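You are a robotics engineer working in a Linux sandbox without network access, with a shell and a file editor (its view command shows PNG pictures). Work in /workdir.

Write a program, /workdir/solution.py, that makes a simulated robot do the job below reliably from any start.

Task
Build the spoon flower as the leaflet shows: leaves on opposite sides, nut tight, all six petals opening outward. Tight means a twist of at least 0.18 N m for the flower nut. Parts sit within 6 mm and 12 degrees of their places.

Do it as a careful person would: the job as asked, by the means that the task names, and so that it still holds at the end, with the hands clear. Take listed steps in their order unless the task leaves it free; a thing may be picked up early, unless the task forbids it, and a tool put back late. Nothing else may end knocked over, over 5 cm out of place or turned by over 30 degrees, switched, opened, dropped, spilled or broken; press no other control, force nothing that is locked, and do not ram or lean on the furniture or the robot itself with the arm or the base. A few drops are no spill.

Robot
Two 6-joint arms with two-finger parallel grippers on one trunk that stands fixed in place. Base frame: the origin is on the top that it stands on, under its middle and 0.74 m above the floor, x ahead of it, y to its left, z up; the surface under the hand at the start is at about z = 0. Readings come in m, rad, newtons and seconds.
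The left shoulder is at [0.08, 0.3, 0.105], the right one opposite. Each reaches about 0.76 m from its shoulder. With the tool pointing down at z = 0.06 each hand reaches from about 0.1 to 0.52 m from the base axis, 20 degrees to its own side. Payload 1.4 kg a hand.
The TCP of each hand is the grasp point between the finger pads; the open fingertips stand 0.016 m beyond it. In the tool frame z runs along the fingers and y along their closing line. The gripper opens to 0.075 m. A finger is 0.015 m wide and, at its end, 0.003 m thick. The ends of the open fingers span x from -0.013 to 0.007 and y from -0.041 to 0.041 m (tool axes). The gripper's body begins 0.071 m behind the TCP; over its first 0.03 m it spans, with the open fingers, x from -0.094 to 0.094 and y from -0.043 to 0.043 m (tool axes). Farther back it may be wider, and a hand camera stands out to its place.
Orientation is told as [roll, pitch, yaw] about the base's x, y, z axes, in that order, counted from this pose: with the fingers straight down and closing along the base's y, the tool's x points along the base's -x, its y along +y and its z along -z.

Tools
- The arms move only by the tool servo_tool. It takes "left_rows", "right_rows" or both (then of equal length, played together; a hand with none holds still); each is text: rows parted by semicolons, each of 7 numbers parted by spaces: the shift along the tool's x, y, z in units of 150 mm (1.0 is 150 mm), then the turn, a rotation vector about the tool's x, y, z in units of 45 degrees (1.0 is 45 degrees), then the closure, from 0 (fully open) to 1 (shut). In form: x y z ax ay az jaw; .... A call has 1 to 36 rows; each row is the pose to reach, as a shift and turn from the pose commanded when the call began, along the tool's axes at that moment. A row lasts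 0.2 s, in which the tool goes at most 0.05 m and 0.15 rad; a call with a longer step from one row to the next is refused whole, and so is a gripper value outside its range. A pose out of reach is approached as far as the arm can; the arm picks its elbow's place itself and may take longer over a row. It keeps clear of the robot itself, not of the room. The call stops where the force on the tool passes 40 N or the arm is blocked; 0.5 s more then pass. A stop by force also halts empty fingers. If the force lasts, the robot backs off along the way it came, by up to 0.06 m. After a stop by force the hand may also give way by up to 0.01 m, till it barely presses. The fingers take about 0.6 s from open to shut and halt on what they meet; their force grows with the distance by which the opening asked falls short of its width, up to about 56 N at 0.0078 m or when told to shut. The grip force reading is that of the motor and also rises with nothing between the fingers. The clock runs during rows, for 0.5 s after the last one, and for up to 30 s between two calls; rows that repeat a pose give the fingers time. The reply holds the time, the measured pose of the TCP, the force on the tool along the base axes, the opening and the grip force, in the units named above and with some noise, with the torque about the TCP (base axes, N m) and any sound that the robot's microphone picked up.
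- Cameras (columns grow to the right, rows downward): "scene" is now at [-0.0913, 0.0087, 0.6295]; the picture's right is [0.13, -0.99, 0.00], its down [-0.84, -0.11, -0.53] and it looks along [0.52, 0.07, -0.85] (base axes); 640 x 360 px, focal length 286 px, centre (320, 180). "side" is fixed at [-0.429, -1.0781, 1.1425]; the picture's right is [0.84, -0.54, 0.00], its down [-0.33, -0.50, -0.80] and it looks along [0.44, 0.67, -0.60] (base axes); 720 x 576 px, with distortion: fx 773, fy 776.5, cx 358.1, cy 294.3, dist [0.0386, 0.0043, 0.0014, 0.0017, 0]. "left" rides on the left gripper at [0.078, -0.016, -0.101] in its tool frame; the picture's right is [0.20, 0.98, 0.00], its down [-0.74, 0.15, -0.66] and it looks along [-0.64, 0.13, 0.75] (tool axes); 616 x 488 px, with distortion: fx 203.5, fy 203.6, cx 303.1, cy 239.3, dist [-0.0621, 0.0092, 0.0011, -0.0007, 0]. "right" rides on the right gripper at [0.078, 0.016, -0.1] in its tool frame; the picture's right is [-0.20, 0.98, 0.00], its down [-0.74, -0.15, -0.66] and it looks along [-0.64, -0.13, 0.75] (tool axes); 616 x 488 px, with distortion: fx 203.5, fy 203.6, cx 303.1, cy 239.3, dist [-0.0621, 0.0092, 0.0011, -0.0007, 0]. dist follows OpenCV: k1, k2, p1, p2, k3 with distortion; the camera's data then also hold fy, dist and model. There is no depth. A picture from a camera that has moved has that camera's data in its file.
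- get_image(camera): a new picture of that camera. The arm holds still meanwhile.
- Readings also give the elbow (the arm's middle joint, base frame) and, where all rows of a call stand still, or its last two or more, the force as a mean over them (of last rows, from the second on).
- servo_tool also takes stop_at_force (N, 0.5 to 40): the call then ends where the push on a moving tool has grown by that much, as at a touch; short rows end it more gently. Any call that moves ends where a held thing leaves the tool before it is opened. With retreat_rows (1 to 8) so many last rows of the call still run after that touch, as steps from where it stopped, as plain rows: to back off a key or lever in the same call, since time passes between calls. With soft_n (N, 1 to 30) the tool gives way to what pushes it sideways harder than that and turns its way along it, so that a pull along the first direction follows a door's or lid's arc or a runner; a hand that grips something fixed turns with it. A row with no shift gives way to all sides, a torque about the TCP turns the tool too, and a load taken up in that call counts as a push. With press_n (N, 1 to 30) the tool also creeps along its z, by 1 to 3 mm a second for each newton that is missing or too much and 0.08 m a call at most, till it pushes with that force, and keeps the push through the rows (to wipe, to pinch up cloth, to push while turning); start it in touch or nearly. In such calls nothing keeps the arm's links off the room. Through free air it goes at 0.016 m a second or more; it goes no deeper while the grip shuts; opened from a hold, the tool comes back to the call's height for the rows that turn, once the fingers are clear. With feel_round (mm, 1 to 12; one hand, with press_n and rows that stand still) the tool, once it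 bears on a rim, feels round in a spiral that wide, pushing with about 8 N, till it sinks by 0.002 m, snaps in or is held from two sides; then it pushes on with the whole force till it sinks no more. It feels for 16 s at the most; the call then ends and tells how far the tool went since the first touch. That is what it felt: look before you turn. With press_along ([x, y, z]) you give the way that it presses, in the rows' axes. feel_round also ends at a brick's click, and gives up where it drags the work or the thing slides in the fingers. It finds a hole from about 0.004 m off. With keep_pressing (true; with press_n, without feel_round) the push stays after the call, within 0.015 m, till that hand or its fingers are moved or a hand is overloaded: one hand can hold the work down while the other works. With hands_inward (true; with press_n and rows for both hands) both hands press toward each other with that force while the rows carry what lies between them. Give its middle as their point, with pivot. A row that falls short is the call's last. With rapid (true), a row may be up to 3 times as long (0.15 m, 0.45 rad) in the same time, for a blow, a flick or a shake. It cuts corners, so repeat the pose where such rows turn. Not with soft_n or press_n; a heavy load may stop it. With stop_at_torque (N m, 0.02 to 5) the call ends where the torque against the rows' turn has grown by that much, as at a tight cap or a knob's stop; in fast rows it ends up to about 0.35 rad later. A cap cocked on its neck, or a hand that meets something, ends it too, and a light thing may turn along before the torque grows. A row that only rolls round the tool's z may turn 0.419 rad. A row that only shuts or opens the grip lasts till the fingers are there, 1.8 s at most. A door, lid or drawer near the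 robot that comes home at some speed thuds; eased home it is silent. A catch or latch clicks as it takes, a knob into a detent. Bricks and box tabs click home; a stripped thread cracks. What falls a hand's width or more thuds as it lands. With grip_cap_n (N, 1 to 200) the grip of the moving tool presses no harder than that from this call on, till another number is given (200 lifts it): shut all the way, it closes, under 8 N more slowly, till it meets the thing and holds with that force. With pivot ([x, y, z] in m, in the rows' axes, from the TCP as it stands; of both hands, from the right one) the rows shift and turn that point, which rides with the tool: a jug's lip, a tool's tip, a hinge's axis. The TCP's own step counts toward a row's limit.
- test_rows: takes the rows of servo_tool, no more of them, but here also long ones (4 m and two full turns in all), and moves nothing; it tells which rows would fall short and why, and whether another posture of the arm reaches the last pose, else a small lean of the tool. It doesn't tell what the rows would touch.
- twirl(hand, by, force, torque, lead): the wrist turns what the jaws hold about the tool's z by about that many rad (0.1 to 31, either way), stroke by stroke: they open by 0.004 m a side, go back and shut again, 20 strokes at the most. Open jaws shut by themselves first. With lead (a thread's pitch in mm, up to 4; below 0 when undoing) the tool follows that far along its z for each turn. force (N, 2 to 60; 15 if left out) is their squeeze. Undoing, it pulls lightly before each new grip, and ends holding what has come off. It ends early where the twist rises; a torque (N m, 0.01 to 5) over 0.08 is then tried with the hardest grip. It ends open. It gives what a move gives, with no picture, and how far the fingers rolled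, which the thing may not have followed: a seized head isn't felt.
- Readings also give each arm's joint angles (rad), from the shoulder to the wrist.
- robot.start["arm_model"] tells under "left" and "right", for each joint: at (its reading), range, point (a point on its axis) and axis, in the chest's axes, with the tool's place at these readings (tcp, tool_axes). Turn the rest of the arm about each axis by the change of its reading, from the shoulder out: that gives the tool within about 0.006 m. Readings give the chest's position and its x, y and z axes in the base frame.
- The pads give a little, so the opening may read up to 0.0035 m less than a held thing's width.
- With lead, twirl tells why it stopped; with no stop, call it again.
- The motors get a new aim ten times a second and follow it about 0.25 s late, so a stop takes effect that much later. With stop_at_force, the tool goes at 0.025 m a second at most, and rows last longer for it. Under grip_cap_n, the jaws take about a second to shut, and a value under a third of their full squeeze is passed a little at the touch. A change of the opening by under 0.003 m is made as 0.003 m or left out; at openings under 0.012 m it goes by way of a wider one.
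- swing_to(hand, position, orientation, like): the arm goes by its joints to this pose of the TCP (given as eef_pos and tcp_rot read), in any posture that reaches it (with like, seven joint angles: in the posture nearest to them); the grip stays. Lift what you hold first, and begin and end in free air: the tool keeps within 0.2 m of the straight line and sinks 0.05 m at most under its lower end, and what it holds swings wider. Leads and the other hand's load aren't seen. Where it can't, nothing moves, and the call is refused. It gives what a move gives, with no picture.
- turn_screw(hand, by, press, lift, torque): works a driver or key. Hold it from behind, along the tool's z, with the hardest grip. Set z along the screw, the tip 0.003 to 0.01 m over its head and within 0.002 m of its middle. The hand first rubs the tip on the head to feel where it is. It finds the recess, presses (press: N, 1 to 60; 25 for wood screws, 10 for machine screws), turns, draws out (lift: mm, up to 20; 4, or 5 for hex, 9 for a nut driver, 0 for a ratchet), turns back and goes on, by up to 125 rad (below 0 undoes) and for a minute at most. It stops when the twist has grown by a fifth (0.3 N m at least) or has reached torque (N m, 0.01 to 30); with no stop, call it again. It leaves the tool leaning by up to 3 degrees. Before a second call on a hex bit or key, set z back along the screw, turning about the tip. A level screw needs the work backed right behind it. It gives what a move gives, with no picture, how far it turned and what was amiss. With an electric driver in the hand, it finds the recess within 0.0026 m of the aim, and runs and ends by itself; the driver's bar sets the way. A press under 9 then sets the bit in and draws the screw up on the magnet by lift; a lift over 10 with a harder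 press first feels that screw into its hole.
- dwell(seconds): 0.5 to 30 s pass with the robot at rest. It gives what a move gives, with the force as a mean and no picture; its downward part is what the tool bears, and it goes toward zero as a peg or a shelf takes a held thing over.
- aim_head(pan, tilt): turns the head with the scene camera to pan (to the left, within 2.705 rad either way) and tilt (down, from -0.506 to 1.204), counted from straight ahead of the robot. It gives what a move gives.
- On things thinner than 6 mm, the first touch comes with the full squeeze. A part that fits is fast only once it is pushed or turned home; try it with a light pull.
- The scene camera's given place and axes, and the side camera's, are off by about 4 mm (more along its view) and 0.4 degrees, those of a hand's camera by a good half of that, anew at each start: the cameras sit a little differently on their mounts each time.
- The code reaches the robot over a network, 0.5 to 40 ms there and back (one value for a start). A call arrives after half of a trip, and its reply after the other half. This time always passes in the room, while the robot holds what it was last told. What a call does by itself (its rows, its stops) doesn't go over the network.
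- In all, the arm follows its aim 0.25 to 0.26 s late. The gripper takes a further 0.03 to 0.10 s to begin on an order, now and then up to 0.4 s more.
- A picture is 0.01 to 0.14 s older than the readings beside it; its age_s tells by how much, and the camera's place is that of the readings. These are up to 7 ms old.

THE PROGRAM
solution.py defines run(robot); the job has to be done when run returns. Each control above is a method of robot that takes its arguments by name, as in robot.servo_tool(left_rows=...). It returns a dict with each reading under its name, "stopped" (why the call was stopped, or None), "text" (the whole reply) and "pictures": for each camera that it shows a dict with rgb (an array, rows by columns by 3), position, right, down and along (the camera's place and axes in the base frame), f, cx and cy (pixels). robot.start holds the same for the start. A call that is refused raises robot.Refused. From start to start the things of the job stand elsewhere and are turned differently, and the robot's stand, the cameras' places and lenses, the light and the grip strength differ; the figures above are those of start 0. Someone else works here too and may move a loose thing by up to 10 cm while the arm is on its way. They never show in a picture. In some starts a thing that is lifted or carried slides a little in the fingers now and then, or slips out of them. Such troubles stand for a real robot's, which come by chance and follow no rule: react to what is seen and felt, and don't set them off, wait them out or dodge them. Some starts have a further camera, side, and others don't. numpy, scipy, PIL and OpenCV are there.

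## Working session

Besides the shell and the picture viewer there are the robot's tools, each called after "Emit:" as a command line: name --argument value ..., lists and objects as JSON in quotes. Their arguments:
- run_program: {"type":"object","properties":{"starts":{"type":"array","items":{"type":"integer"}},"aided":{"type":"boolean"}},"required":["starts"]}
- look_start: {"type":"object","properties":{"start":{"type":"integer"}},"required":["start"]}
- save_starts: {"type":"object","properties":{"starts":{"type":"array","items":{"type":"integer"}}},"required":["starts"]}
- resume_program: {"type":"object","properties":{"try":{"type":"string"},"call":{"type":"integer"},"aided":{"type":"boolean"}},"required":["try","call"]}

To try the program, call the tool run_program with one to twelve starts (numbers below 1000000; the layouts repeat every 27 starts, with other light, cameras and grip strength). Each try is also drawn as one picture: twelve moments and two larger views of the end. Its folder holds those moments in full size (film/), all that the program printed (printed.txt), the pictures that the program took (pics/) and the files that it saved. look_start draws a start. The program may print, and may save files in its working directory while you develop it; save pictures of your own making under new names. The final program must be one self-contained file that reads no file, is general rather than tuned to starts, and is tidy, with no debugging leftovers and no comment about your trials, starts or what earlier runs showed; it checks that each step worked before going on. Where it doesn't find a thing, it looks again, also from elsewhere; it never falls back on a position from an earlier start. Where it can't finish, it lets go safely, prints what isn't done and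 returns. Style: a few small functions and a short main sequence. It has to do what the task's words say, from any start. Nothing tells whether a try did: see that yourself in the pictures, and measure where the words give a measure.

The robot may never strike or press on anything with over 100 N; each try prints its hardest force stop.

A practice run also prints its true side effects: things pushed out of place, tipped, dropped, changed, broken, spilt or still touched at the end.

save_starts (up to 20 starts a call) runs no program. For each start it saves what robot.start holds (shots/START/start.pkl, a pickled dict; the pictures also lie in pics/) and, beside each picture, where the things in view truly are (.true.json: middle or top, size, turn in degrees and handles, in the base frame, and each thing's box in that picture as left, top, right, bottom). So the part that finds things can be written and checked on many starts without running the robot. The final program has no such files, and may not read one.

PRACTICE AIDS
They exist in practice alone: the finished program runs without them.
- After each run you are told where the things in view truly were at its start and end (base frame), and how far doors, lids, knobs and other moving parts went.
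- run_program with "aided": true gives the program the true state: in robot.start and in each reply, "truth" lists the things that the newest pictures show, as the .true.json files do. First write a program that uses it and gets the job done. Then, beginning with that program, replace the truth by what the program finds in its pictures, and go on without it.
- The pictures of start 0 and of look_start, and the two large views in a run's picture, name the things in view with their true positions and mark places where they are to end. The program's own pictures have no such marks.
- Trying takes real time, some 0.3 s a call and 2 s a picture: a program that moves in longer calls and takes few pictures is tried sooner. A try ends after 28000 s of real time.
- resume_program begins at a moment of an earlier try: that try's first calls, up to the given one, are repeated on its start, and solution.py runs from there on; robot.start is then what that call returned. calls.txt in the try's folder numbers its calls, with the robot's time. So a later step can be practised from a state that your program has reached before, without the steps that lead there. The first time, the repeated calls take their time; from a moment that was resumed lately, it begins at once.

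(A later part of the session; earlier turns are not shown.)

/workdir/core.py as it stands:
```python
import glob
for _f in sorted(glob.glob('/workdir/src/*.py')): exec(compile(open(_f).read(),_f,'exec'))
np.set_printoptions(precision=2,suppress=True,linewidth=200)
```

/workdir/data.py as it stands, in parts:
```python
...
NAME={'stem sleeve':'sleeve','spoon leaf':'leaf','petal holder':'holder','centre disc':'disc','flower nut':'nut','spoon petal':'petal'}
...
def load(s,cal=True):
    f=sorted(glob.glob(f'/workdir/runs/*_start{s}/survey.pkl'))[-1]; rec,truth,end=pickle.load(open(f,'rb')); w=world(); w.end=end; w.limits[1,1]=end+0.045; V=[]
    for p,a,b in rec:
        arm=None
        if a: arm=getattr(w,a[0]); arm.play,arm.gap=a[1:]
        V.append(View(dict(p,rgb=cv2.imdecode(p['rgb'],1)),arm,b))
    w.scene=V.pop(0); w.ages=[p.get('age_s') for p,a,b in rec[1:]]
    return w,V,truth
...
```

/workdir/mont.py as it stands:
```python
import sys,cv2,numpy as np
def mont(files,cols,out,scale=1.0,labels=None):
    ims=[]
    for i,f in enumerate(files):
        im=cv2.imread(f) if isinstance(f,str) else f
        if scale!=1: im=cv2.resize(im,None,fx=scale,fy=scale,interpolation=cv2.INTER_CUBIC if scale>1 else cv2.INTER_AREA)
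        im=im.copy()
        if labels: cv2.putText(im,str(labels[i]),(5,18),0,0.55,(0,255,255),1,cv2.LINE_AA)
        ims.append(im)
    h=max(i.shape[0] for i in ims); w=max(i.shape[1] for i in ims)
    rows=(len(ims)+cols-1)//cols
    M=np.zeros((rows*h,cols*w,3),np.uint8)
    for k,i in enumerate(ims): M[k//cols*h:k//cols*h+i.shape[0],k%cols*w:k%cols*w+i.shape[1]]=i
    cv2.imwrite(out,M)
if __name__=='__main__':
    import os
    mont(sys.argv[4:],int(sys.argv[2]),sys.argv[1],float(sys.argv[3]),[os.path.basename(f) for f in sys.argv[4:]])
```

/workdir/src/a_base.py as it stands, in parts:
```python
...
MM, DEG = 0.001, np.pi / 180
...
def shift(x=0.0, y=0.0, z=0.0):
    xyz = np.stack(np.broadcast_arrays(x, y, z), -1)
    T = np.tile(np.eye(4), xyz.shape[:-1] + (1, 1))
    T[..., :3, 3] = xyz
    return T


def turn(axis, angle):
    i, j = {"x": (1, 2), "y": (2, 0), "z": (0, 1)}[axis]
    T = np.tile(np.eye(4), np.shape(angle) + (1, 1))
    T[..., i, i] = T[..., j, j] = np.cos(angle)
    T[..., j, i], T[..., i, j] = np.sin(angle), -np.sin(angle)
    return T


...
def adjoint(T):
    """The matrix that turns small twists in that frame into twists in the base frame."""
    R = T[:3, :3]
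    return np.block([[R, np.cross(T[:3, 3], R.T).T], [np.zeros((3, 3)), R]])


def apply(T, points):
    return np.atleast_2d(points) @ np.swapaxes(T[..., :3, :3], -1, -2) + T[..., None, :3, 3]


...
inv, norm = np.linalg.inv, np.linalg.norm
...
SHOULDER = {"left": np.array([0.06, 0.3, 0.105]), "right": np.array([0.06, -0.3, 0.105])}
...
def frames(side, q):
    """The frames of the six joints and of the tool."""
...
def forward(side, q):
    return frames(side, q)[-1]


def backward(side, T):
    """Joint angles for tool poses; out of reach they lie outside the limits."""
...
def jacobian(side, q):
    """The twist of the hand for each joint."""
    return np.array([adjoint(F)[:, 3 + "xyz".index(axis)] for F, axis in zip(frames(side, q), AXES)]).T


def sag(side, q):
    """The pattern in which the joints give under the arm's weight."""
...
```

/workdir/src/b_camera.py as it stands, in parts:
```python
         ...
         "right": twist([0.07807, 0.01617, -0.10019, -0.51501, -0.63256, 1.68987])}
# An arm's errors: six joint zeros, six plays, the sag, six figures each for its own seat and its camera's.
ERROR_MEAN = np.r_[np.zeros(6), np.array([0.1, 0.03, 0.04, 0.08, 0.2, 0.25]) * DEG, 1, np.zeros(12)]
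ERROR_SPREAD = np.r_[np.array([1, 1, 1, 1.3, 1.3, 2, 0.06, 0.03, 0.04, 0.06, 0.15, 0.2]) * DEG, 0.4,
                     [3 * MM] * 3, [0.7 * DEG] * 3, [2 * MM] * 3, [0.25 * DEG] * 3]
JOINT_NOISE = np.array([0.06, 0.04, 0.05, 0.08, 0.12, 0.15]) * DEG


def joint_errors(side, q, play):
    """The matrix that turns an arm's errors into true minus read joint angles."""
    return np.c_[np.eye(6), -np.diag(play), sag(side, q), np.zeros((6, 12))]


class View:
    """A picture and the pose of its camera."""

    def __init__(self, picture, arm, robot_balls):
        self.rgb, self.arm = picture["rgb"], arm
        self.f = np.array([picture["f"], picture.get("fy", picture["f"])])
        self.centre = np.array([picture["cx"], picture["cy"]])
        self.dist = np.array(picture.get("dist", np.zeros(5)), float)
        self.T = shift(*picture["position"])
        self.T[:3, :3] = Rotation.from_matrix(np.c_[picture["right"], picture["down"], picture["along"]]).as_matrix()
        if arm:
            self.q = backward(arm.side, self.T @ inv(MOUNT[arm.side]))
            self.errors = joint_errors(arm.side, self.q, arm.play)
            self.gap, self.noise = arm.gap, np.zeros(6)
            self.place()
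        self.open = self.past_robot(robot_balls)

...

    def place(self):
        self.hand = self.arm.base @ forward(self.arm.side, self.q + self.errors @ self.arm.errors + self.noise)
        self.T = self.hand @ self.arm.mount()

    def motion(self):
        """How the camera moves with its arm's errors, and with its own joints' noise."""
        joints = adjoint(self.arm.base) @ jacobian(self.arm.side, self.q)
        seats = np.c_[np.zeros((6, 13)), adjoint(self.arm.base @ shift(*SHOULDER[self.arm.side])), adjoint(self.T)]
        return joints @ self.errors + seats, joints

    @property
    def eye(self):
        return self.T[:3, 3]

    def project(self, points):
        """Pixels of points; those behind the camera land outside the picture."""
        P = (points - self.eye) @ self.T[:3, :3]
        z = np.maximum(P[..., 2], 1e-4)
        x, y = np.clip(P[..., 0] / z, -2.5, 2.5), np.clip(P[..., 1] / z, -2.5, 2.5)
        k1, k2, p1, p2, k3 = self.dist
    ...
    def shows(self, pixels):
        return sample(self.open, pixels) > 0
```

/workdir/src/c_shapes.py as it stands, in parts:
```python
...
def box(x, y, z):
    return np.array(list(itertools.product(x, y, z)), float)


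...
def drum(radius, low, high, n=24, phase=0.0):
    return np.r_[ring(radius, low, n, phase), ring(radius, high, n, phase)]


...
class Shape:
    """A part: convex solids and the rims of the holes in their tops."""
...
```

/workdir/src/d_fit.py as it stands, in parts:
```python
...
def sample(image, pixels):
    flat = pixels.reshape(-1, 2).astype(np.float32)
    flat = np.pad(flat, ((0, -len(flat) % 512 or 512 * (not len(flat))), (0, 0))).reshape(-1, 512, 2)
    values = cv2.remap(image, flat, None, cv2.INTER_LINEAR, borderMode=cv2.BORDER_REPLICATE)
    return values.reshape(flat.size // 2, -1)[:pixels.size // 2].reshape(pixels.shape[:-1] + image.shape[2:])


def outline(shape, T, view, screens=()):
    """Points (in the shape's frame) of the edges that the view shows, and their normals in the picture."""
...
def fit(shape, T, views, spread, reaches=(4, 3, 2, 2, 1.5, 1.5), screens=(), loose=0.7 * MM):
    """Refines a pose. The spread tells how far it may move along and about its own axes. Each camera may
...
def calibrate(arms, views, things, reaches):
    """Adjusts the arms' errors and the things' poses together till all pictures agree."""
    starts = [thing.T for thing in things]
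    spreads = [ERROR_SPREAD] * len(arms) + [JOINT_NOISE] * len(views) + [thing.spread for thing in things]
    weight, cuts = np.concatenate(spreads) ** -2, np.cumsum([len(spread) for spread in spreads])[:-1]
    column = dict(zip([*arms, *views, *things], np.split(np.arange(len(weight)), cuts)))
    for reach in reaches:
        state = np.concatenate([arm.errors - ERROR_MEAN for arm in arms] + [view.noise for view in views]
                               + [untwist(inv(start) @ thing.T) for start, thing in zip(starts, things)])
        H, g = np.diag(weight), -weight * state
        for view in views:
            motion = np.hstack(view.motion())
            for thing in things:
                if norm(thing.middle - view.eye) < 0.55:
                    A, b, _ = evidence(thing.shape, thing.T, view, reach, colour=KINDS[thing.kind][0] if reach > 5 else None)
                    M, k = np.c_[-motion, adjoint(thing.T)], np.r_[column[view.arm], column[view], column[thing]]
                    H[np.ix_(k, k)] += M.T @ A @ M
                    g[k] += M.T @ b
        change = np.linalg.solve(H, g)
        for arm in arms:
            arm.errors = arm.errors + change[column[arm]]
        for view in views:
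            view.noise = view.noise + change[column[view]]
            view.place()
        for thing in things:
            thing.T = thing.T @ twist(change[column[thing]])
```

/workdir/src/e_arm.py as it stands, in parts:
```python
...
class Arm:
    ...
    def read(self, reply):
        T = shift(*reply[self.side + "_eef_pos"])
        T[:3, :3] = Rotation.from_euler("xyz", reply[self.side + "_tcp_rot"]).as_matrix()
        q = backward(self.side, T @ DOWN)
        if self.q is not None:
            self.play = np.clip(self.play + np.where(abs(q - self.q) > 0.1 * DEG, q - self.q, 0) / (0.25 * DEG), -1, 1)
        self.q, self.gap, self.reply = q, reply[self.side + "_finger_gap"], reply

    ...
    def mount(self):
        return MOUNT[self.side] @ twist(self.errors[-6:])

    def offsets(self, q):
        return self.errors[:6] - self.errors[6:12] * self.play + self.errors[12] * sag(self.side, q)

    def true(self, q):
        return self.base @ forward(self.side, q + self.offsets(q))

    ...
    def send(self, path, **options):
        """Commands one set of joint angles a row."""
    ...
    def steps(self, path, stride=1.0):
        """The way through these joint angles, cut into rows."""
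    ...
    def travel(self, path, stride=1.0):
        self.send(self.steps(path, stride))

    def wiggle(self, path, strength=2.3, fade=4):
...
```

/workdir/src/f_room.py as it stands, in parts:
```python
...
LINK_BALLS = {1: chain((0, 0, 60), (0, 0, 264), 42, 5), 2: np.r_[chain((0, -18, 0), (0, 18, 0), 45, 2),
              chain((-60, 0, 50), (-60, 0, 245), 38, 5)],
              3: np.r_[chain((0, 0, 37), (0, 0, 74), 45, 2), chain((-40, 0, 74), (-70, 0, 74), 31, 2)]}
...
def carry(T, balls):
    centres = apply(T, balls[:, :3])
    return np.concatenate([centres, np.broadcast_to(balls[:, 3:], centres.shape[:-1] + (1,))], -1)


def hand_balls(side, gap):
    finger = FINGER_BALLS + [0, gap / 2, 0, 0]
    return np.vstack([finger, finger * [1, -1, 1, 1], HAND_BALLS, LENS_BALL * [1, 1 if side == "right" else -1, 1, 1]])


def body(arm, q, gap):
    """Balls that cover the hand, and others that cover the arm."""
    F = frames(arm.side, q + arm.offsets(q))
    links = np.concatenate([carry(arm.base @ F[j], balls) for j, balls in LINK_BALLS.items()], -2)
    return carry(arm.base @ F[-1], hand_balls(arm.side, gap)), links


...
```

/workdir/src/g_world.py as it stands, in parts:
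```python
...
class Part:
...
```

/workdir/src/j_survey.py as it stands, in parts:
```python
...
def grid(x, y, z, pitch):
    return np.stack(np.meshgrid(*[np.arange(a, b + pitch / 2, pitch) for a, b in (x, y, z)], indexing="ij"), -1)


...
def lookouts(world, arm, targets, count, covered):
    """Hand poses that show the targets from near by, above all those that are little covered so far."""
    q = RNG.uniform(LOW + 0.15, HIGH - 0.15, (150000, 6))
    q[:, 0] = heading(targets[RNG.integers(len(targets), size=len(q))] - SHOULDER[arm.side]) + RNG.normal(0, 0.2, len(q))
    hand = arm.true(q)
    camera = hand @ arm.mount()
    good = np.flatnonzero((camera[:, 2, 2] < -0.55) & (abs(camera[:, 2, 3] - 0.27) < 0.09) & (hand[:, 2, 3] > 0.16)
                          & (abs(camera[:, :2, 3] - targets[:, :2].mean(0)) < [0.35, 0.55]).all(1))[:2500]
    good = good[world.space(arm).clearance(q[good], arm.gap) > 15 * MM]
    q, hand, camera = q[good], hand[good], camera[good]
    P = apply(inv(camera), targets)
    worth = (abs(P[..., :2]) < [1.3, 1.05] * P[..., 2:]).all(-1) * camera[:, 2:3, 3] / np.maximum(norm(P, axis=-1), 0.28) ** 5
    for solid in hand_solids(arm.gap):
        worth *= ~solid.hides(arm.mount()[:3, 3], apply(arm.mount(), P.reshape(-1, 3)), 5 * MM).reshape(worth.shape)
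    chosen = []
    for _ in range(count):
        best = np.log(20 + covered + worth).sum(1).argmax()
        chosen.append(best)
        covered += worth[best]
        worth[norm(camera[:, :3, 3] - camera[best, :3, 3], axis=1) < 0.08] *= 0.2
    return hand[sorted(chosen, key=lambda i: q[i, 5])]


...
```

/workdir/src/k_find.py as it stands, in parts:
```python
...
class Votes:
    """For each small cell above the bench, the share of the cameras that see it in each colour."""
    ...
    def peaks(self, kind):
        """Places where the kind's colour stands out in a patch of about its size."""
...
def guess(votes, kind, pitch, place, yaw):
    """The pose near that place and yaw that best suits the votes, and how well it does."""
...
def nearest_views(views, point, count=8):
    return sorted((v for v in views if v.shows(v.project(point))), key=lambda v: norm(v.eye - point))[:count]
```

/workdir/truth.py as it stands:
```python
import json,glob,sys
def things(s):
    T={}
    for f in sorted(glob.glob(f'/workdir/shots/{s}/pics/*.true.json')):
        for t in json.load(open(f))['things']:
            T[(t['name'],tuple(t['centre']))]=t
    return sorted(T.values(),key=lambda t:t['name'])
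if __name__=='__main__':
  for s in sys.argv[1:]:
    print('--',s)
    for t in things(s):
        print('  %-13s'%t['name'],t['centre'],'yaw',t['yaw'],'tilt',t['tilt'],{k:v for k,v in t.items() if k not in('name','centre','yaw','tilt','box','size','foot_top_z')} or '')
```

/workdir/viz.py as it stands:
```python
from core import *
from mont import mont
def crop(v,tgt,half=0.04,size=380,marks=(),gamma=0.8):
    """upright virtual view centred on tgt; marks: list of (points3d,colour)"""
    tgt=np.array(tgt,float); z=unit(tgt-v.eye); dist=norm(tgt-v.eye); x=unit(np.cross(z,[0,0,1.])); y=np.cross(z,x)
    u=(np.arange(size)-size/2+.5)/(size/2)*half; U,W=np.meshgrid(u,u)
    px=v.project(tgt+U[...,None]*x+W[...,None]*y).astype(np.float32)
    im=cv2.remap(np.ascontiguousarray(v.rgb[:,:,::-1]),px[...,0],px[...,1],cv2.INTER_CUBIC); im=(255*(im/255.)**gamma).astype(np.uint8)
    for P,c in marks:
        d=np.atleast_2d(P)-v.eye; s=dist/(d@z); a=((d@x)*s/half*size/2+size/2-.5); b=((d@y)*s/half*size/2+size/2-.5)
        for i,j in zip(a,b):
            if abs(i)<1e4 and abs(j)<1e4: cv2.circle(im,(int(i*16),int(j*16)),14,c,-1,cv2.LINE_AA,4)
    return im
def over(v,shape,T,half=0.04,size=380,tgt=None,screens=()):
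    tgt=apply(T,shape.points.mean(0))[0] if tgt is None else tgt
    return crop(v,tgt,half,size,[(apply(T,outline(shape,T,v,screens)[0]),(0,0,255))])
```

View /workdir/v/a.png

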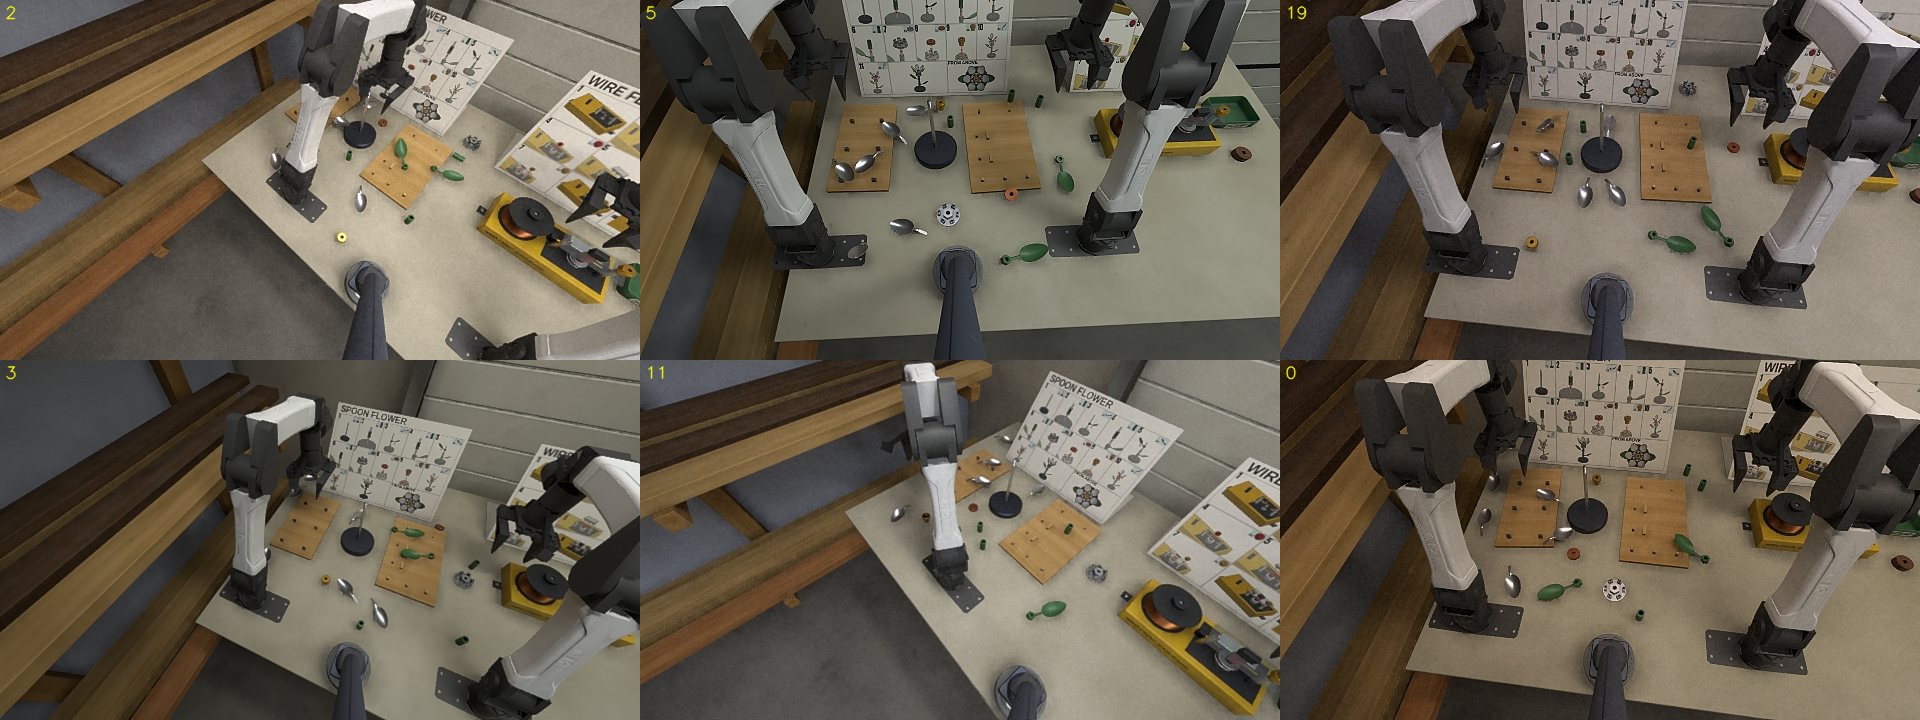

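```bash
cd /workdir; python3 - <<'E'
from truth import things
import numpy as np
from data import *
print({t['name'] for n in range(27) for t in things(n)})
for s in (2,7,14,19,22,24,11):
    f=sorted(glob.glob(f'/workdir/runs/*_start{s}/survey.pkl'))[-1]; rec,truth,end=pickle.load(open(f,'rb'))
    st=[t for t in truth if t['name']=='flower stand'][0]; print(s,round(end,3),st['centre'],st['yaw'])
    for t in truth:
        if t['name'] not in NAME and t is not st: print('   ',t['name'],(np.array(t['centre'])-[*st['centre'][:2],0]).round(3).tolist(),t['size'],t['yaw'],t['tilt'])
E
```

```text
{'petal board', 'stem sleeve', 'scrap tray', 'centre disc', 'roller guard', 'guard nut', 'petal holder', 'spoon petal', 'spoon leaf', 'spool nut', 'wire spool', 'flower nut', 'stem parts board', 'shaft nut'}
2 0.604 [0.36, 0.295, 0.095] -90.0
    roller guard [0.008, -0.625, 0.106] [0.12, 0.056, 0.022] -90.0 0
    guard nut [0.008, -0.673, 0.108] [0.024, 0.024, 0.019] -90.0 0
    stem parts board [0.015, -0.18, 0.011] [0.17, 0.28, 0.022] -90.0 0
    spool nut [0.02, -0.495, 0.098] [0.031, 0.031, 0.015] -90.0 0
    wire spool [0.02, -0.495, 0.068] [0.097, 0.097, 0.045] -90.0 0
    petal board [0.028, 0.177, 0.012] [0.15, 0.27, 0.023] -94.0 0
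7 0.816 [0.36, 0.495, 0.095] -90.0
    guard nut [0.008, -0.673, 0.108] [0.024, 0.024, 0.019] -90.0 0
    roller guard [0.008, -0.625, 0.106] [0.12, 0.056, 0.022] -90.0 0
    spool nut [0.02, -0.495, 0.098] [0.031, 0.031, 0.015] -90.0 0
    wire spool [0.02, -0.495, 0.068] [0.097, 0.097, 0.045] -90.0 0
    stem parts board [0.015, -0.18, 0.011] [0.17, 0.28, 0.022] -90.0 0
    petal board [0.01, 0.185, 0.012] [0.15, 0.27, 0.023] -90.0 0
    flower leaflet [0.281, -0.006, 0.133] [0.42, 0.193, 0.265] -92.0 0
14 0.36 [0.36, 0.045, 0.095] -90.0
    spool nut [0.02, -0.495, 0.098] [0.031, 0.031, 0.015] -90.0 0
    wire spool [0.02, -0.495, 0.068] [0.097, 0.097, 0.045] -90.0 0
    stem parts board [-0.001, -0.222, 0.011] [0.17, 0.28, 0.022] -89.0 0
    petal board [-0.035, 0.203, 0.012] [0.15, 0.27, 0.023] -96.0 0
    flower leaflet [0.279, 0.0, 0.133] [0.42, 0.193, 0.265] -90.0 0
19 0.364 [0.36, 0.045, 0.095] -90.0
    spool nut [0.02, -0.495, 0.098] [0.031, 0.031, 0.015] -90.0 0
    wire spool [0.02, -0.495, 0.068] [0.097, 0.097, 0.045] -90.0 0
    stem parts board [0.021, -0.187, 0.011] [0.17, 0.28, 0.022] -88.0 0
    petal board [0.01, 0.185, 0.012] [0.15, 0.27, 0.023] -90.0 0
22 0.8 [0.36, 0.495, 0.095] -90.0
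    guard nut [0.008, -0.673, 0.108] [0.024, 0.024, 0.019] -90.0 0
    roller guard [0.008, -0.625, 0.106] [0.12, 0.056, 0.022] -90.0 0
    spool nut [0.02, -0.495, 0.098] [0.031, 0.031, 0.015] -90.0 0
    wire spool [0.02, -0.495, 0.068] [0.097, 0.097, 0.045] -90.0 0
    stem parts board [0.015, -0.18, 0.011] [0.17, 0.28, 0.022] -90.0 0
    petal board [0.022, 0.183, 0.012] [0.15, 0.27, 0.023] -90.0 0
    flower leaflet [0.279, 0.0, 0.133] [0.42, 0.193, 0.265] -90.0 0
    worn roller [-0.05, -0.78, 0.008] [0.038, 0.038, 0.016] -90.0 0
24 0.36 [0.31, 0.045, 0.095] -90.0
    spool nut [0.02, -0.495, 0.098] [0.031, 0.031, 0.015] -90.0 0
    wire spool [0.02, -0.495, 0.068] [0.097, 0.097, 0.045] -90.0 0
    stem parts board [0.015, -0.18, 0.011] [0.17, 0.28, 0.022] -90.0 0
    petal board [0.01, 0.185, 0.012] [0.15, 0.27, 0.023] -90.0 0
    flower leaflet [0.279, 0.0, 0.133] [0.42, 0.193, 0.265] -90.0 0
11 0.7 [0.36, 0.395, 0.095] -90.0
    guard nut [0.008, -0.673, 0.108] [0.024, 0.024, 0.019] -90.0 0
    roller guard [0.008, -0.625, 0.106] [0.12, 0.056, 0.022] -90.0 0
    spool nut [0.02, -0.495, 0.098] [0.031, 0.031, 0.015] -90.0 0
    wire spool [0.02, -0.495, 0.068] [0.097, 0.097, 0.045] -90.0 0
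    stem parts board [0.015, -0.18, 0.011] [0.17, 0.28, 0.022] -90.0 0
    petal board [0.01, 0.185, 0.012] [0.15, 0.27, 0.023] -90.0 0
    flower leaflet [0.269, -0.039, 0.133] [0.42, 0.193, 0.265] -90.0 0
```

```bash
cd /workdir; python3 - <<'E'
import re
f='src/b_camera.py'; s=open(f).read()
a=s.index("# An arm's errors"); b=s.index("class View:")
s=s[:a]+'''# An arm's errors: six joint zeros, six plays, the sag, six figures each for its own seat and its camera's.
ERROR_MEAN = np.r_[np.zeros(6), np.array([0.1, 0.03, 0.04, 0.08, 0.2, 0.25]) * DEG, 1.1, 0, 0, 0, 0, -0.8 * DEG, np.zeros(7)]
ERROR_SPREAD = np.r_[np.array([0.2, 1, 1.2, 2.5, 1.6, 2.2, 0.06, 0.03, 0.04, 0.06, 0.15, 0.2]) * DEG, 0.4,
                     [20 * MM] * 3, [0.4 * DEG] * 3, [2 * MM] * 3, [0.25 * DEG] * 3]
JOINT_NOISE = np.array([0.06, 0.04, 0.05, 0.08, 0.12, 0.15]) * DEG
HOME = np.array([0, 0.431, 1.328, 1.384, 0, 0])     # in this posture the hand's place is read nearly right


def joint_errors(side, q, play):
    """The matrix that turns an arm's errors into true minus read joint angles."""
    return np.c_[np.eye(6), -np.diag(play), sag(side, q), np.zeros((6, 12))]


def hand_motion(side, q, play):
    """The matrix that turns small changes of an arm's errors into the twist of its hand."""
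    seat = np.c_[np.zeros((6, 13)), adjoint(shift(*SHOULDER[side])), np.zeros((6, 6))]
    return jacobian(side, q) @ joint_errors(side, q, play) + seat


def error_weight(side):
    """The inverse covariance of an arm's errors."""
    at_home = (adjoint(shift(*-forward(side, HOME)[:3, 3])) @ hand_motion(side, HOME, np.zeros(6)))[:3] / (3 * MM)
    return np.diag(ERROR_SPREAD ** -2) + at_home.T @ at_home


'''+s[b:]
s=s.replace('''            self.errors = joint_errors(arm.side, self.q, arm.play)
            self.gap, self.noise = arm.gap, np.zeros(6)
''','''            self.play, self.gap, self.noise = arm.play, arm.gap, np.zeros(6)
''')
a=s.index("    def place(self):"); b=s.index("    @property\n    def eye")
s=s[:a]+'''    def place(self):
        errors = joint_errors(self.arm.side, self.q, self.play) @ self.arm.errors
        self.hand = self.arm.base @ forward(self.arm.side, self.q + errors + self.noise)
        self.T = self.hand @ self.arm.mount()

    def motion(self):
        """How the camera moves with its arm's errors and with the noise of its own joint angles."""
        return np.c_[hand_motion(self.arm.side, self.q, self.play)[:, :-6], adjoint(self.T), jacobian(self.arm.side, self.q)]

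'''+s[b:]
open(f,'w').write(s)
f='src/d_fit.py'; s=open(f).read()
s=s.replace('''    spreads = [ERROR_SPREAD] * len(arms) + [JOINT_NOISE] * len(views) + [thing.spread for thing in things]
    weight, cuts = np.concatenate(spreads) ** -2, np.cumsum([len(spread) for spread in spreads])[:-1]
''','''    blocks = [error_weight(arm.side) for arm in arms] + [np.diag(JOINT_NOISE ** -2)] * len(views)
    blocks += [np.diag(thing.spread ** -2) for thing in things]
    weight, cuts = block_diag(*blocks), np.cumsum([len(block) for block in blocks])[:-1]
''').replace("H, g = np.diag(weight), -weight * state","H, g = weight.copy(), -weight @ state").replace("motion = np.hstack(view.motion())","motion = view.motion()")
open(f,'w').write(s)
f='src/e_arm.py'; s=open(f).read()
s=s.replace("        self.send(self.steps(path, stride))\n","        self.send(self.steps(path, stride) + [path[-1]] * 2)\n")
open(f,'w').write(s)
f='src/f_room.py'; s=open(f).read()
s=s.replace('''    F = frames(arm.side, q + arm.offsets(q))
    links = np.concatenate([carry(arm.base @ F[j], balls) for j, balls in LINK_BALLS.items()], -2)
    return carry(arm.base @ F[-1], hand_balls(arm.side, gap)), links
''','''    hand = arm.true(q)
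    F = frames(arm.side, backward(arm.side, hand))
    links = np.concatenate([carry(F[j], balls) for j, balls in LINK_BALLS.items()], -2)
    return carry(hand, hand_balls(arm.side, gap)), links
''')
open(f,'w').write(s)
E
(OMP_NUM_THREADS=1 python3 t16.py 2 7 14 19 > /tmp/o1 2>&1 &  OMP_NUM_THREADS=1 python3 t16.py 22 24 11 >/tmp/o2 2>&1; wait; cat /tmp/o1 /tmp/o2)
```

```text
2 11 stand [4. 9.] [-1.7  0.6] 19.9; stem board [6. 6.] [-2.9 -0.2] 0.1; petal board [ 8. -8.] [-3.4  1.8] 0.2; 
   [ 0.01  0.49 -0.6  -1.9  -0.26  2.37] [0.09 0.05 0.03 0.14 0.03 0.22] 1.45 base [-9.41 -1.99  3.18] [-0.04 -0.97  0.06] cam [ 1.06  1.28 -0.9 ] [ 0.19  0.1  -0.08]
   [-0.02 -0.07  0.69  0.24 -0.97  1.64] [0.16 0.05 0.   0.1  0.14 0.26] 1.42 base [ 4.37 -4.12  2.24] [ 0.27 -0.98 -0.1 ] cam [-2.71  0.04  1.79] [-0.17  0.01  0.16]
   noise/sigma [0.79 0.81 0.82 0.91 0.83 1.17] met [59, 51, 72, 53, 77, 47, 52, 71, 81, 78, 65, 74, 49, 88, 81, 69, 69, 51, 69, 74, 70, 89, 69, 84] age [0.02 0.05]
7 10 stand [ 9. 17.] [2.3 3.8] 7.8; stem board [5. 3.] [-1.2  2.3] -0.5; petal board [-6. 15.] [0.7 2.8] -0.2; 
   [-0.07 -0.46 -0.49  3.65 -1.   -2.84] [ 0.11  0.14 -0.02  0.09  0.07  0.1 ] 1.29 base [12.62  3.92 -4.43] [-0.3  -0.75 -0.26] cam [-0.51 -0.44 -1.55] [ 0.23 -0.01  0.1 ]
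   [ 0.03  0.88 -0.62 -0.48  0.55 -0.61] [0.07 0.06 0.01 0.13 0.06 0.15] 1.17 base [-3.4  -1.34  2.39] [-0.07 -1.11  0.11] cam [ 0.21 -0.92  0.96] [-0.09  0.14  0.08]
   noise/sigma [0.73 0.88 0.85 0.94 1.04 1.49] met [65, 53, 31, 34, 60, 53, 44, 32, 60, 38, 26, 68, 71, 69, 63, 59, 44, 87, 58, 72, 54, 63, 75, 70] age [0.02 0.04]
14 11 stand [ 7. 10.] [ 0.6 -2.6] -20.4; stem board [7. 0.] [-2.6 -1.3] -0.1; petal board [1. 2.] [0.8 0.3] -0.4; 
   [ 0.11  0.52 -0.3  -5.34  2.87 -1.93] [0.08 0.07 0.05 0.08 0.09 0.33] 0.77 base [-23.19   7.16   1.99] [ 0.12 -0.92  0.44] cam [-1.74  0.49 -0.18] [ 0.03 -0.13  0.06]
   [-0.08 -0.23 -0.72  1.33 -0.24 -3.14] [0.06 0.06 0.01 0.08 0.14 0.1 ] 0.83 base [ 1.82  3.54 -2.  ] [ 0.22 -0.33 -0.33] cam [ 0.52 -0.58 -1.07] [-0.21  0.06 -0.03]
   noise/sigma [0.73 0.95 0.75 0.92 0.85 1.02] met [70, 68, 67, 67, 71, 61, 66, 82, 63, 67, 11, 66, 78, 66, 63, 87, 46, 59, 69, 42, 65, 69, 74, 68] age [0.02 0.04]
19 10 stand [3. 6.] [-1.6 -2.4] -39.2; stem board [8. 3.] [-2.1 -2.8] 0.1; petal board [7. 2.] [-1.8 -0.8] -0.3; 
   [-0.01  0.12 -2.38 -2.04 -1.1  -0.55] [ 0.33  0.1   0.07 -0.01  0.18  0.37] 1.88 base [-17.84  -2.03   0.66] [-0.63 -0.69 -0.05] cam [-0.12 -0.91 -3.64] [ 0.14 -0.33 -0.17]
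   [-0.07  0.02  0.23 -0.51 -1.65 -2.45] [0.17 0.16 0.11 0.2  0.48 0.17] 1.77 base [ 1.75 -1.05  7.2 ] [-0.03 -0.7  -0.29] cam [ 1.76  2.13 -2.72] [0.08 0.26 0.17]
   noise/sigma [1.18 1.16 1.29 2.83 1.69 1.64] met [72, 65, 71, 61, 44, 52, 67, 83, 59, 77, 10, 57, 73, 80, 78, 81, 59, 68, 42, 64, 83, 80, 90, 69] age [0.1  0.13]
22 11 stand [ 17. -26.] [3.6 0.1] 12.9; stem board [  3. -15.] [-0.6  1. ] -0.0; petal board [ 17. -24.] [0.2 2.1] -0.1; 
   [-0.05 -0.1  -0.18 -4.07 -1.09 -0.53] [ 0.17 -0.02 -0.02  0.12  0.06  0.09] 0.79 base [-19.11  -0.68   3.75] [-0.59 -0.86 -0.18] cam [ 1.07 -2.95  1.34] [0.   0.22 0.17]
   [-0.04  0.16 -1.02 -2.27 -0.06  2.37] [ 0.09  0.09 -0.01  0.09  0.06  0.34] 1.58 base [-10.88  -2.3   -0.77] [ 0.02 -0.84 -0.15] cam [ 2.65 -0.23 -1.06] [-0.12  0.29  0.2 ]
   noise/sigma [0.65 0.62 0.68 1.16 1.03 0.85] met [69, 44, 36, 60, 69, 41, 37, 34, 68, 39, 69, 22, 25, 80, 76, 75, 63, 74, 64, 62, 75, 58, 60, 74] age [0.02 0.06]
24 11 stand [3. 5.] [-2.   1.3] -39.9; stem board [3. 6.] [-3.  -0.3] 0.0; petal board [-3.  3.] [-2.7  2.9] -0.2; 
   [ 0.04  0.27 -1.52 -0.47  0.31  0.42] [0.34 0.1  0.01 0.02 0.45 0.27] 1.63 base [-5.31 -0.54  0.78] [-0.27 -0.48  0.15] cam [-2.61  2.08 -5.3 ] [-0.18 -0.24 -0.03]
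   [ 0.04  0.66  0.17 -3.76  0.68  0.89] [ 0.15  0.05 -0.    0.16  0.44  0.17] 2.17 base [-14.58   0.17  14.63] [ 0.51 -1.03  0.17] cam [ 2.13  0.23 -1.07] [0.2  0.24 0.27]
   noise/sigma [1.19 0.93 0.87 1.63 1.61 1.71] met [69, 63, 62, 52, 55, 54, 61, 82, 60, 68, 13, 53, 69, 72, 65, 78, 63, 56, 52, 58, 74, 74, 87, 60] age [0.1  0.12]
11 10 stand [ 4. -3.] [-1.5  2.4] -40.9; stem board [ 3. 29.] [-2.5  2.6] 0.1; petal board [-8. -3.] [-3.3  3.7] 0.1; 
   [-0.09 -0.14 -1.28 -0.77 -2.14  0.36] [ 0.11  0.06  0.05  0.12 -0.01  0.27] 2.31 base [-6.53 -0.84  1.33] [-0.24 -1.07 -0.35] cam [ 0.87 -1.05  1.24] [ 0.05 -0.07 -0.02]
   [ 0.05  1.11 -0.3   3.03  0.79  1.68] [ 0.12  0.07 -0.05  0.13  0.05  0.25] 1.21 base [11.99 -3.3   2.39] [ 0.19 -1.18  0.2 ] cam [ 1.57 -1.59 -1.22] [0.08 0.08 0.02]
   noise/sigma [0.68 0.95 0.87 0.93 0.89 0.75] met [67, 60, 39, 59, 59, 56, 40, 51, 84, 74, 65, 58, 61, 68, 72, 66, 54, 60, 59, 60, 66, 57, 65, 77] age [0.02 0.05]
```

```bash
cd /workdir; cat >> data.py <<'E'
def calibrated(s):
    """cached: views calibrated on stand and boards"""
    w,V,truth=load(s); f=f'/tmp/cal{s}.pkl'
    if not os.path.exists(f):
        FLAT=np.array([0.03,0.03,1e-4,1e-4,1e-4,0.2]); Q=Votes(V,w.end); things=[]
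        for k in('stand','stem board','petal board'):
            G=[guess(Q,k,0,p,0) for p in Q.peaks(k) if all(norm((p-t.middle)[:2])>0.1 for t in things)]; T,m=max(G,key=lambda g:g[1]); T[2,3]=0
            p=Part(k,T); p.spread=FLAT; things.append(p)
        calibrate(w.arms,V,things,(50,40,30,24,18,12,8,6,4,3,2,2,1.5))
        pickle.dump(([a.errors for a in w.arms],[v.noise for v in V],[(p.kind,p.T) for p in things]),open(f,'wb'))
    E,N,P=pickle.load(open(f,'rb'))
    for a,e in zip(w.arms,E): a.errors=e
    for v,n in zip(V,N): v.noise=n; v.place()
    w.parts=[Part(*p) for p in P]; w.stand=w.parts[0]
    return w,V,truth
def ortho(V,P,far=0.5):
    S=[]
    for v in V:
        px=v.project(P); im=sample(v.rgb,px).astype(np.float16); im[~v.shows(px)|(norm(P-v.eye,axis=-1)>far)]=np.nan; S.append(im)
    S=np.sort(np.array(S),0); n=(S[...,:1]==S[...,:1]).sum(0); return np.nan_to_num(np.take_along_axis(S,(n//2)[None].clip(max=len(S)-1),0)[0])[...,::-1].astype(np.uint8)
E
cat > t20.py <<'E'
from data import *
from mont import mont
ims=[]
for s in (14,22,11):
    w,V,truth=calibrated(s)
    for p in w.parts[1:]:
        T=p.T@turn('z',np.pi*(p.T[0,0]<0))
        for z in (0.022,):
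            G=grid((-0.15,0.15),(-0.095,0.095),(z,z),0.0005)[:,:,0]; im=ortho(V,apply(T,G.reshape(-1,3)).reshape(G.shape),0.42).copy()
            for k in range(0,601,40): im[k,::8]=(255,255,255) if k%200==100 else (0,0,0)
            ims.append(im)
mont(ims,6,'v/a.png',0.85)
E
(OMP_NUM_THREADS=1 python3 -c "
from data import *
for s in (2,7,19,24): calibrated(s)" & OMP_NUM_THREADS=1 python3 t20.py; wait)
```

```text
(no output)
```

View /workdir/v/a.png

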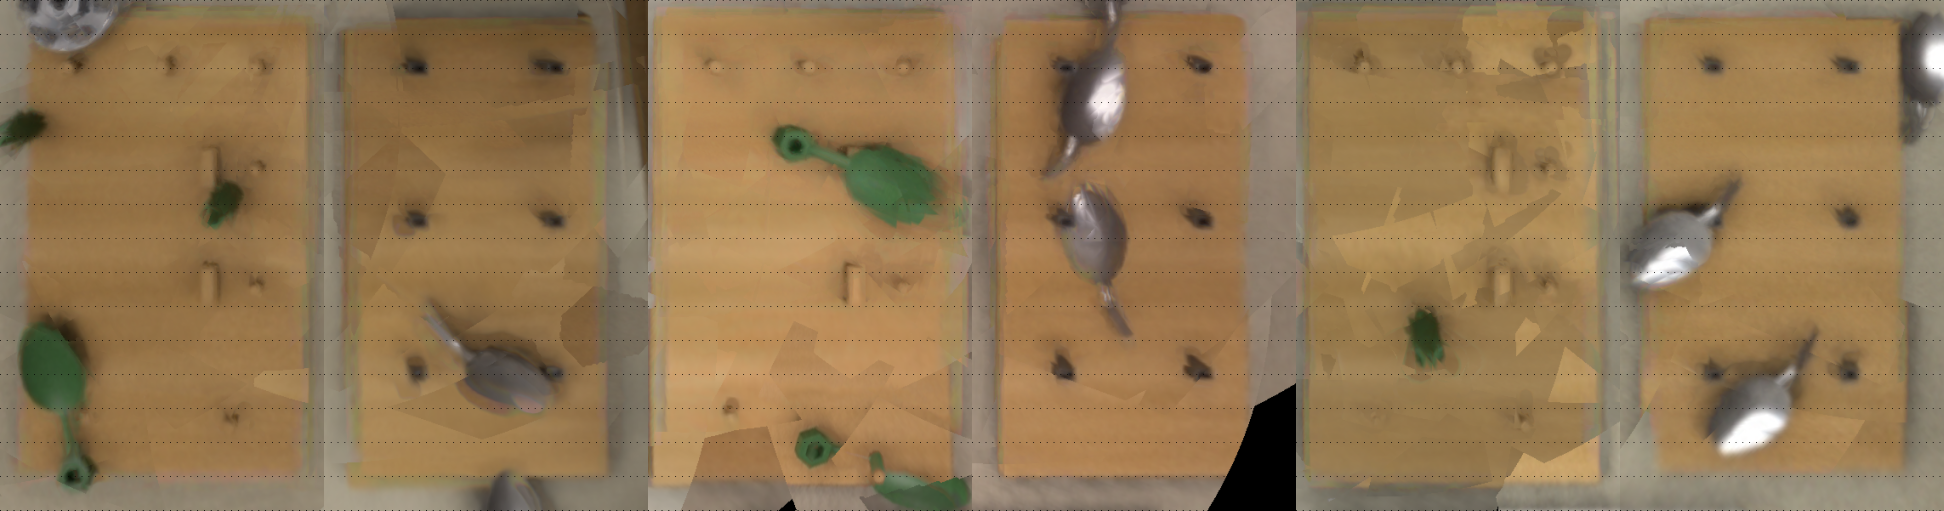

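```bash
cd /workdir; cat > t21.py <<'E'
from data import *
from viz import *
ims=[]
stem=[drum(3,10,22,8)+[x,y,0] for x,y in((-111,-55),(-111,0),(-111,55),(-51,55),(17,55),(95,40),(92,-46))]+[box((x-12,x+12),(23,31),(10,22)) for x in(-51,17)]
pet=[box((x-3,x+3),(y-5,y+5),(10,23)) for x in(-112,-22,68) for y in(-40,40)]
for s in (14,24):
    w,V,truth=calibrated(s)
    for p,S in zip(w.parts[1:],(stem,pet)):
        T=p.T@turn('z',np.pi*(p.T[0,0]<0)); S=Shape(S)
        for x in(-0.06,0.06):
            c=apply(T,[x,0,0.015])[0]; v=nearest_views(V,c)[0]
            ims.append(crop(v,c,0.09,480,[(apply(T,outline(S,T,v)[0][::2]),(0,0,255))]))
mont(ims,4,'v/a.png')
E
python3 t21.py
```

```text
(no output)
```

View /workdir/v/a.png

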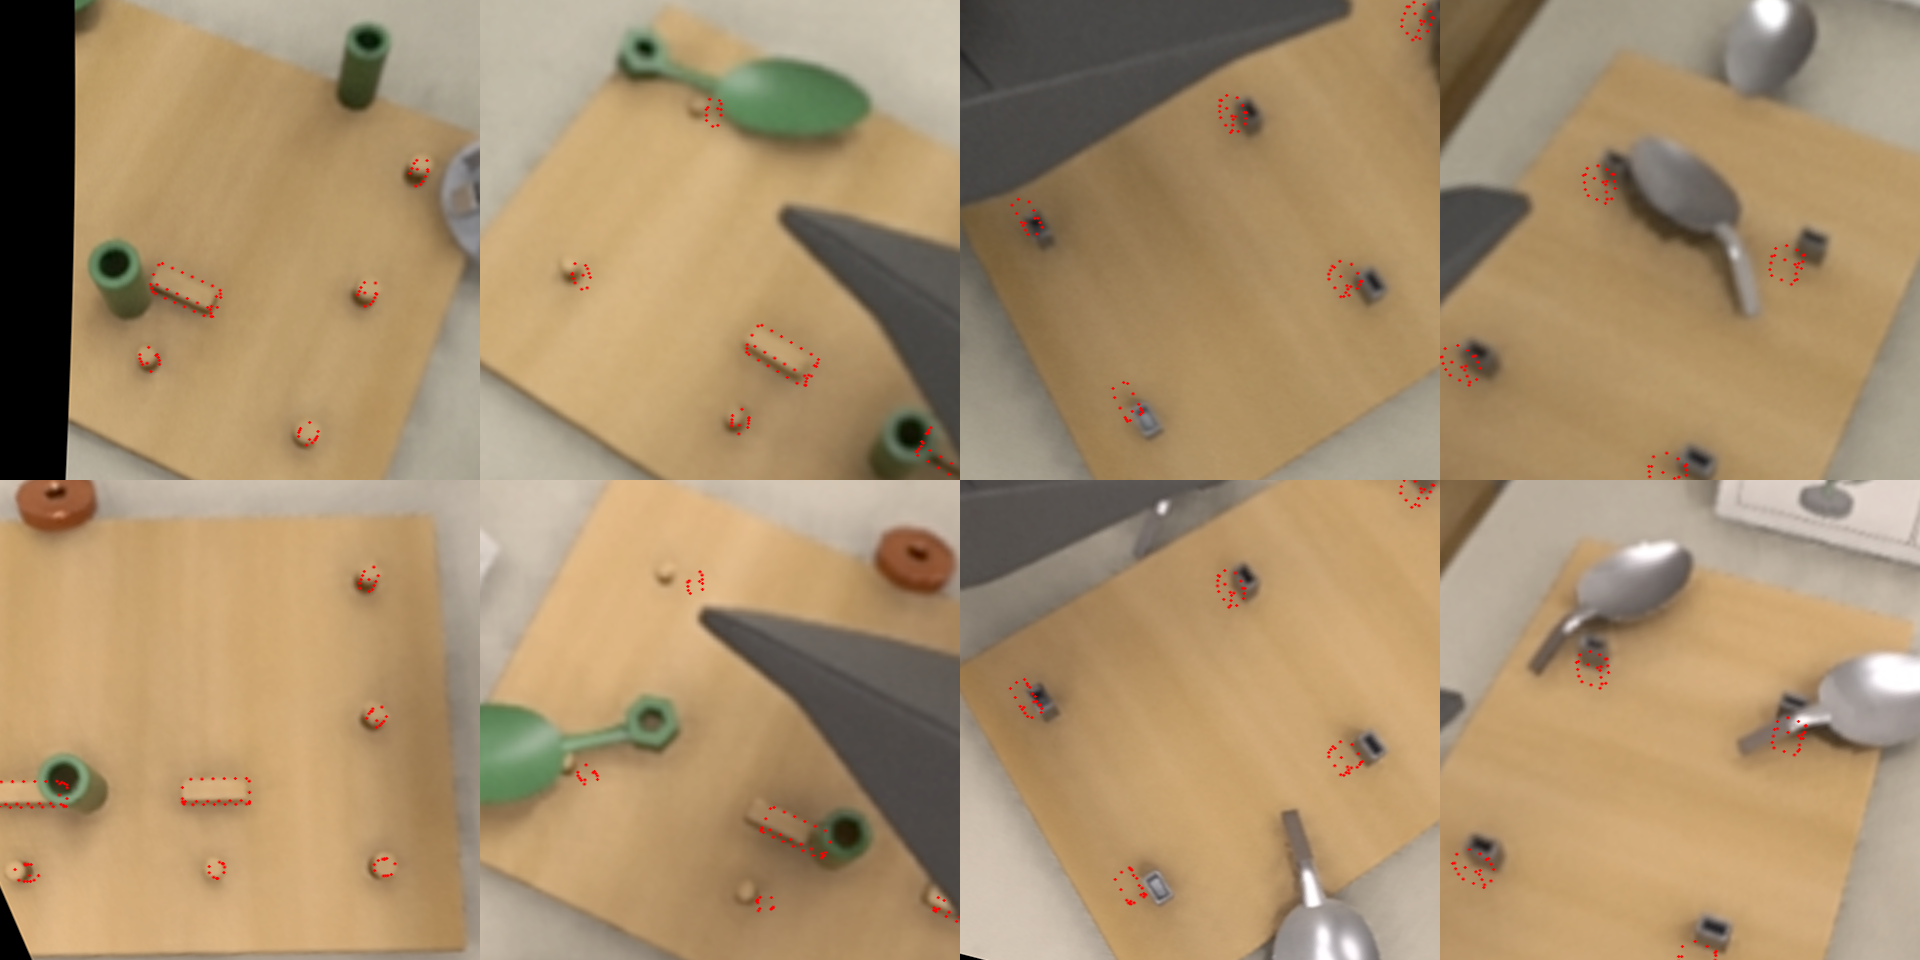

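```bash
cd /workdir; cat > t21.py <<'E'
from data import *
stem=[(drum(3.5,10,22,12),x,y) for x,y in((-111,-55),(-111,0),(-111,55),(-51,55),(17,55),(97,40),(97,-46))]+[(box((-12,12),(-4,4),(10,18)),x,27) for x in(-51,17)]
pet=[(box((-3,3),(-5,5),(10,23)),x,y) for x in(-105,-15,75) for y in(-42,38)]
R={}
for s in (14,2,22,11,7):
    w,V,truth=calibrated(s)
    for p,S in zip(w.parts[1:],(stem,pet)):
        T=p.T@turn('z',np.pi*(p.T[0,0]<0))
        for pts,x,y in S:
            T0=T@shift(x*MM,y*MM); F,sc=fit(Shape([pts]),T0,nearest_views(V,T0[:3,3]),[5*MM]*3+[1e-4]*3,(6,5,4,3,2,2,1.5))
            R.setdefault((p.kind,x,y),[]).append(np.r_[(inv(T)@F)[:3,3]/MM,sc])
for k,r in R.items(): r=np.array(r); print(k,np.median(r,0),r.std(0))
E
OMP_NUM_THREADS=1 python3 t21.py
```

```text
('stem board', -111, -55) [-110.3   -55.32   -0.29    0.55] [0.45 0.34 0.78 0.18]
('stem board', -111, 0) [-110.26   -0.29   -0.28    0.54] [0.21 0.14 0.3  0.03]
('stem board', -111, 55) [-110.4    54.95   -0.08    0.49] [0.2  0.35 0.18 0.04]
('stem board', -51, 55) [-50.28  54.88   1.4    0.48] [0.21 0.41 0.74 0.1 ]
('stem board', 17, 55) [19.47 55.24  0.68  0.53] [1.06 0.41 0.94 0.12]
('stem board', 97, 40) [100.02  40.19   1.4    0.57] [0.19 0.24 0.31 0.04]
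('stem board', 97, -46) [100.34 -45.22  -0.27   0.38] [2.03 0.74 1.54 0.01]
('stem board', -51, 27) [-50.02  26.96   1.73   0.58] [0.32 0.3  0.15 0.12]
('stem board', 17, 27) [18.75 26.75  1.2   0.58] [0.72 0.22 0.47 0.13]
('petal board', -105, -42) [-104.66  -39.82   -1.33    0.36] [0.46 0.48 0.62 0.03]
('petal board', -105, 38) [-104.96   40.18   -1.81    0.34] [0.35 0.51 1.42 0.03]
('petal board', -15, -42) [-14.25 -39.73  -0.62   0.39] [0.51 0.94 1.52 0.05]
('petal board', -15, 38) [-14.72  40.82  -2.34   0.39] [1.35 0.87 1.96 0.05]
('petal board', 75, -42) [ 74.87 -39.89  -0.4    0.43] [0.96 0.36 0.78 0.03]
('petal board', 75, 38) [75.83 40.89 -2.06  0.39] [0.56 0.52 0.96 0.04]
```

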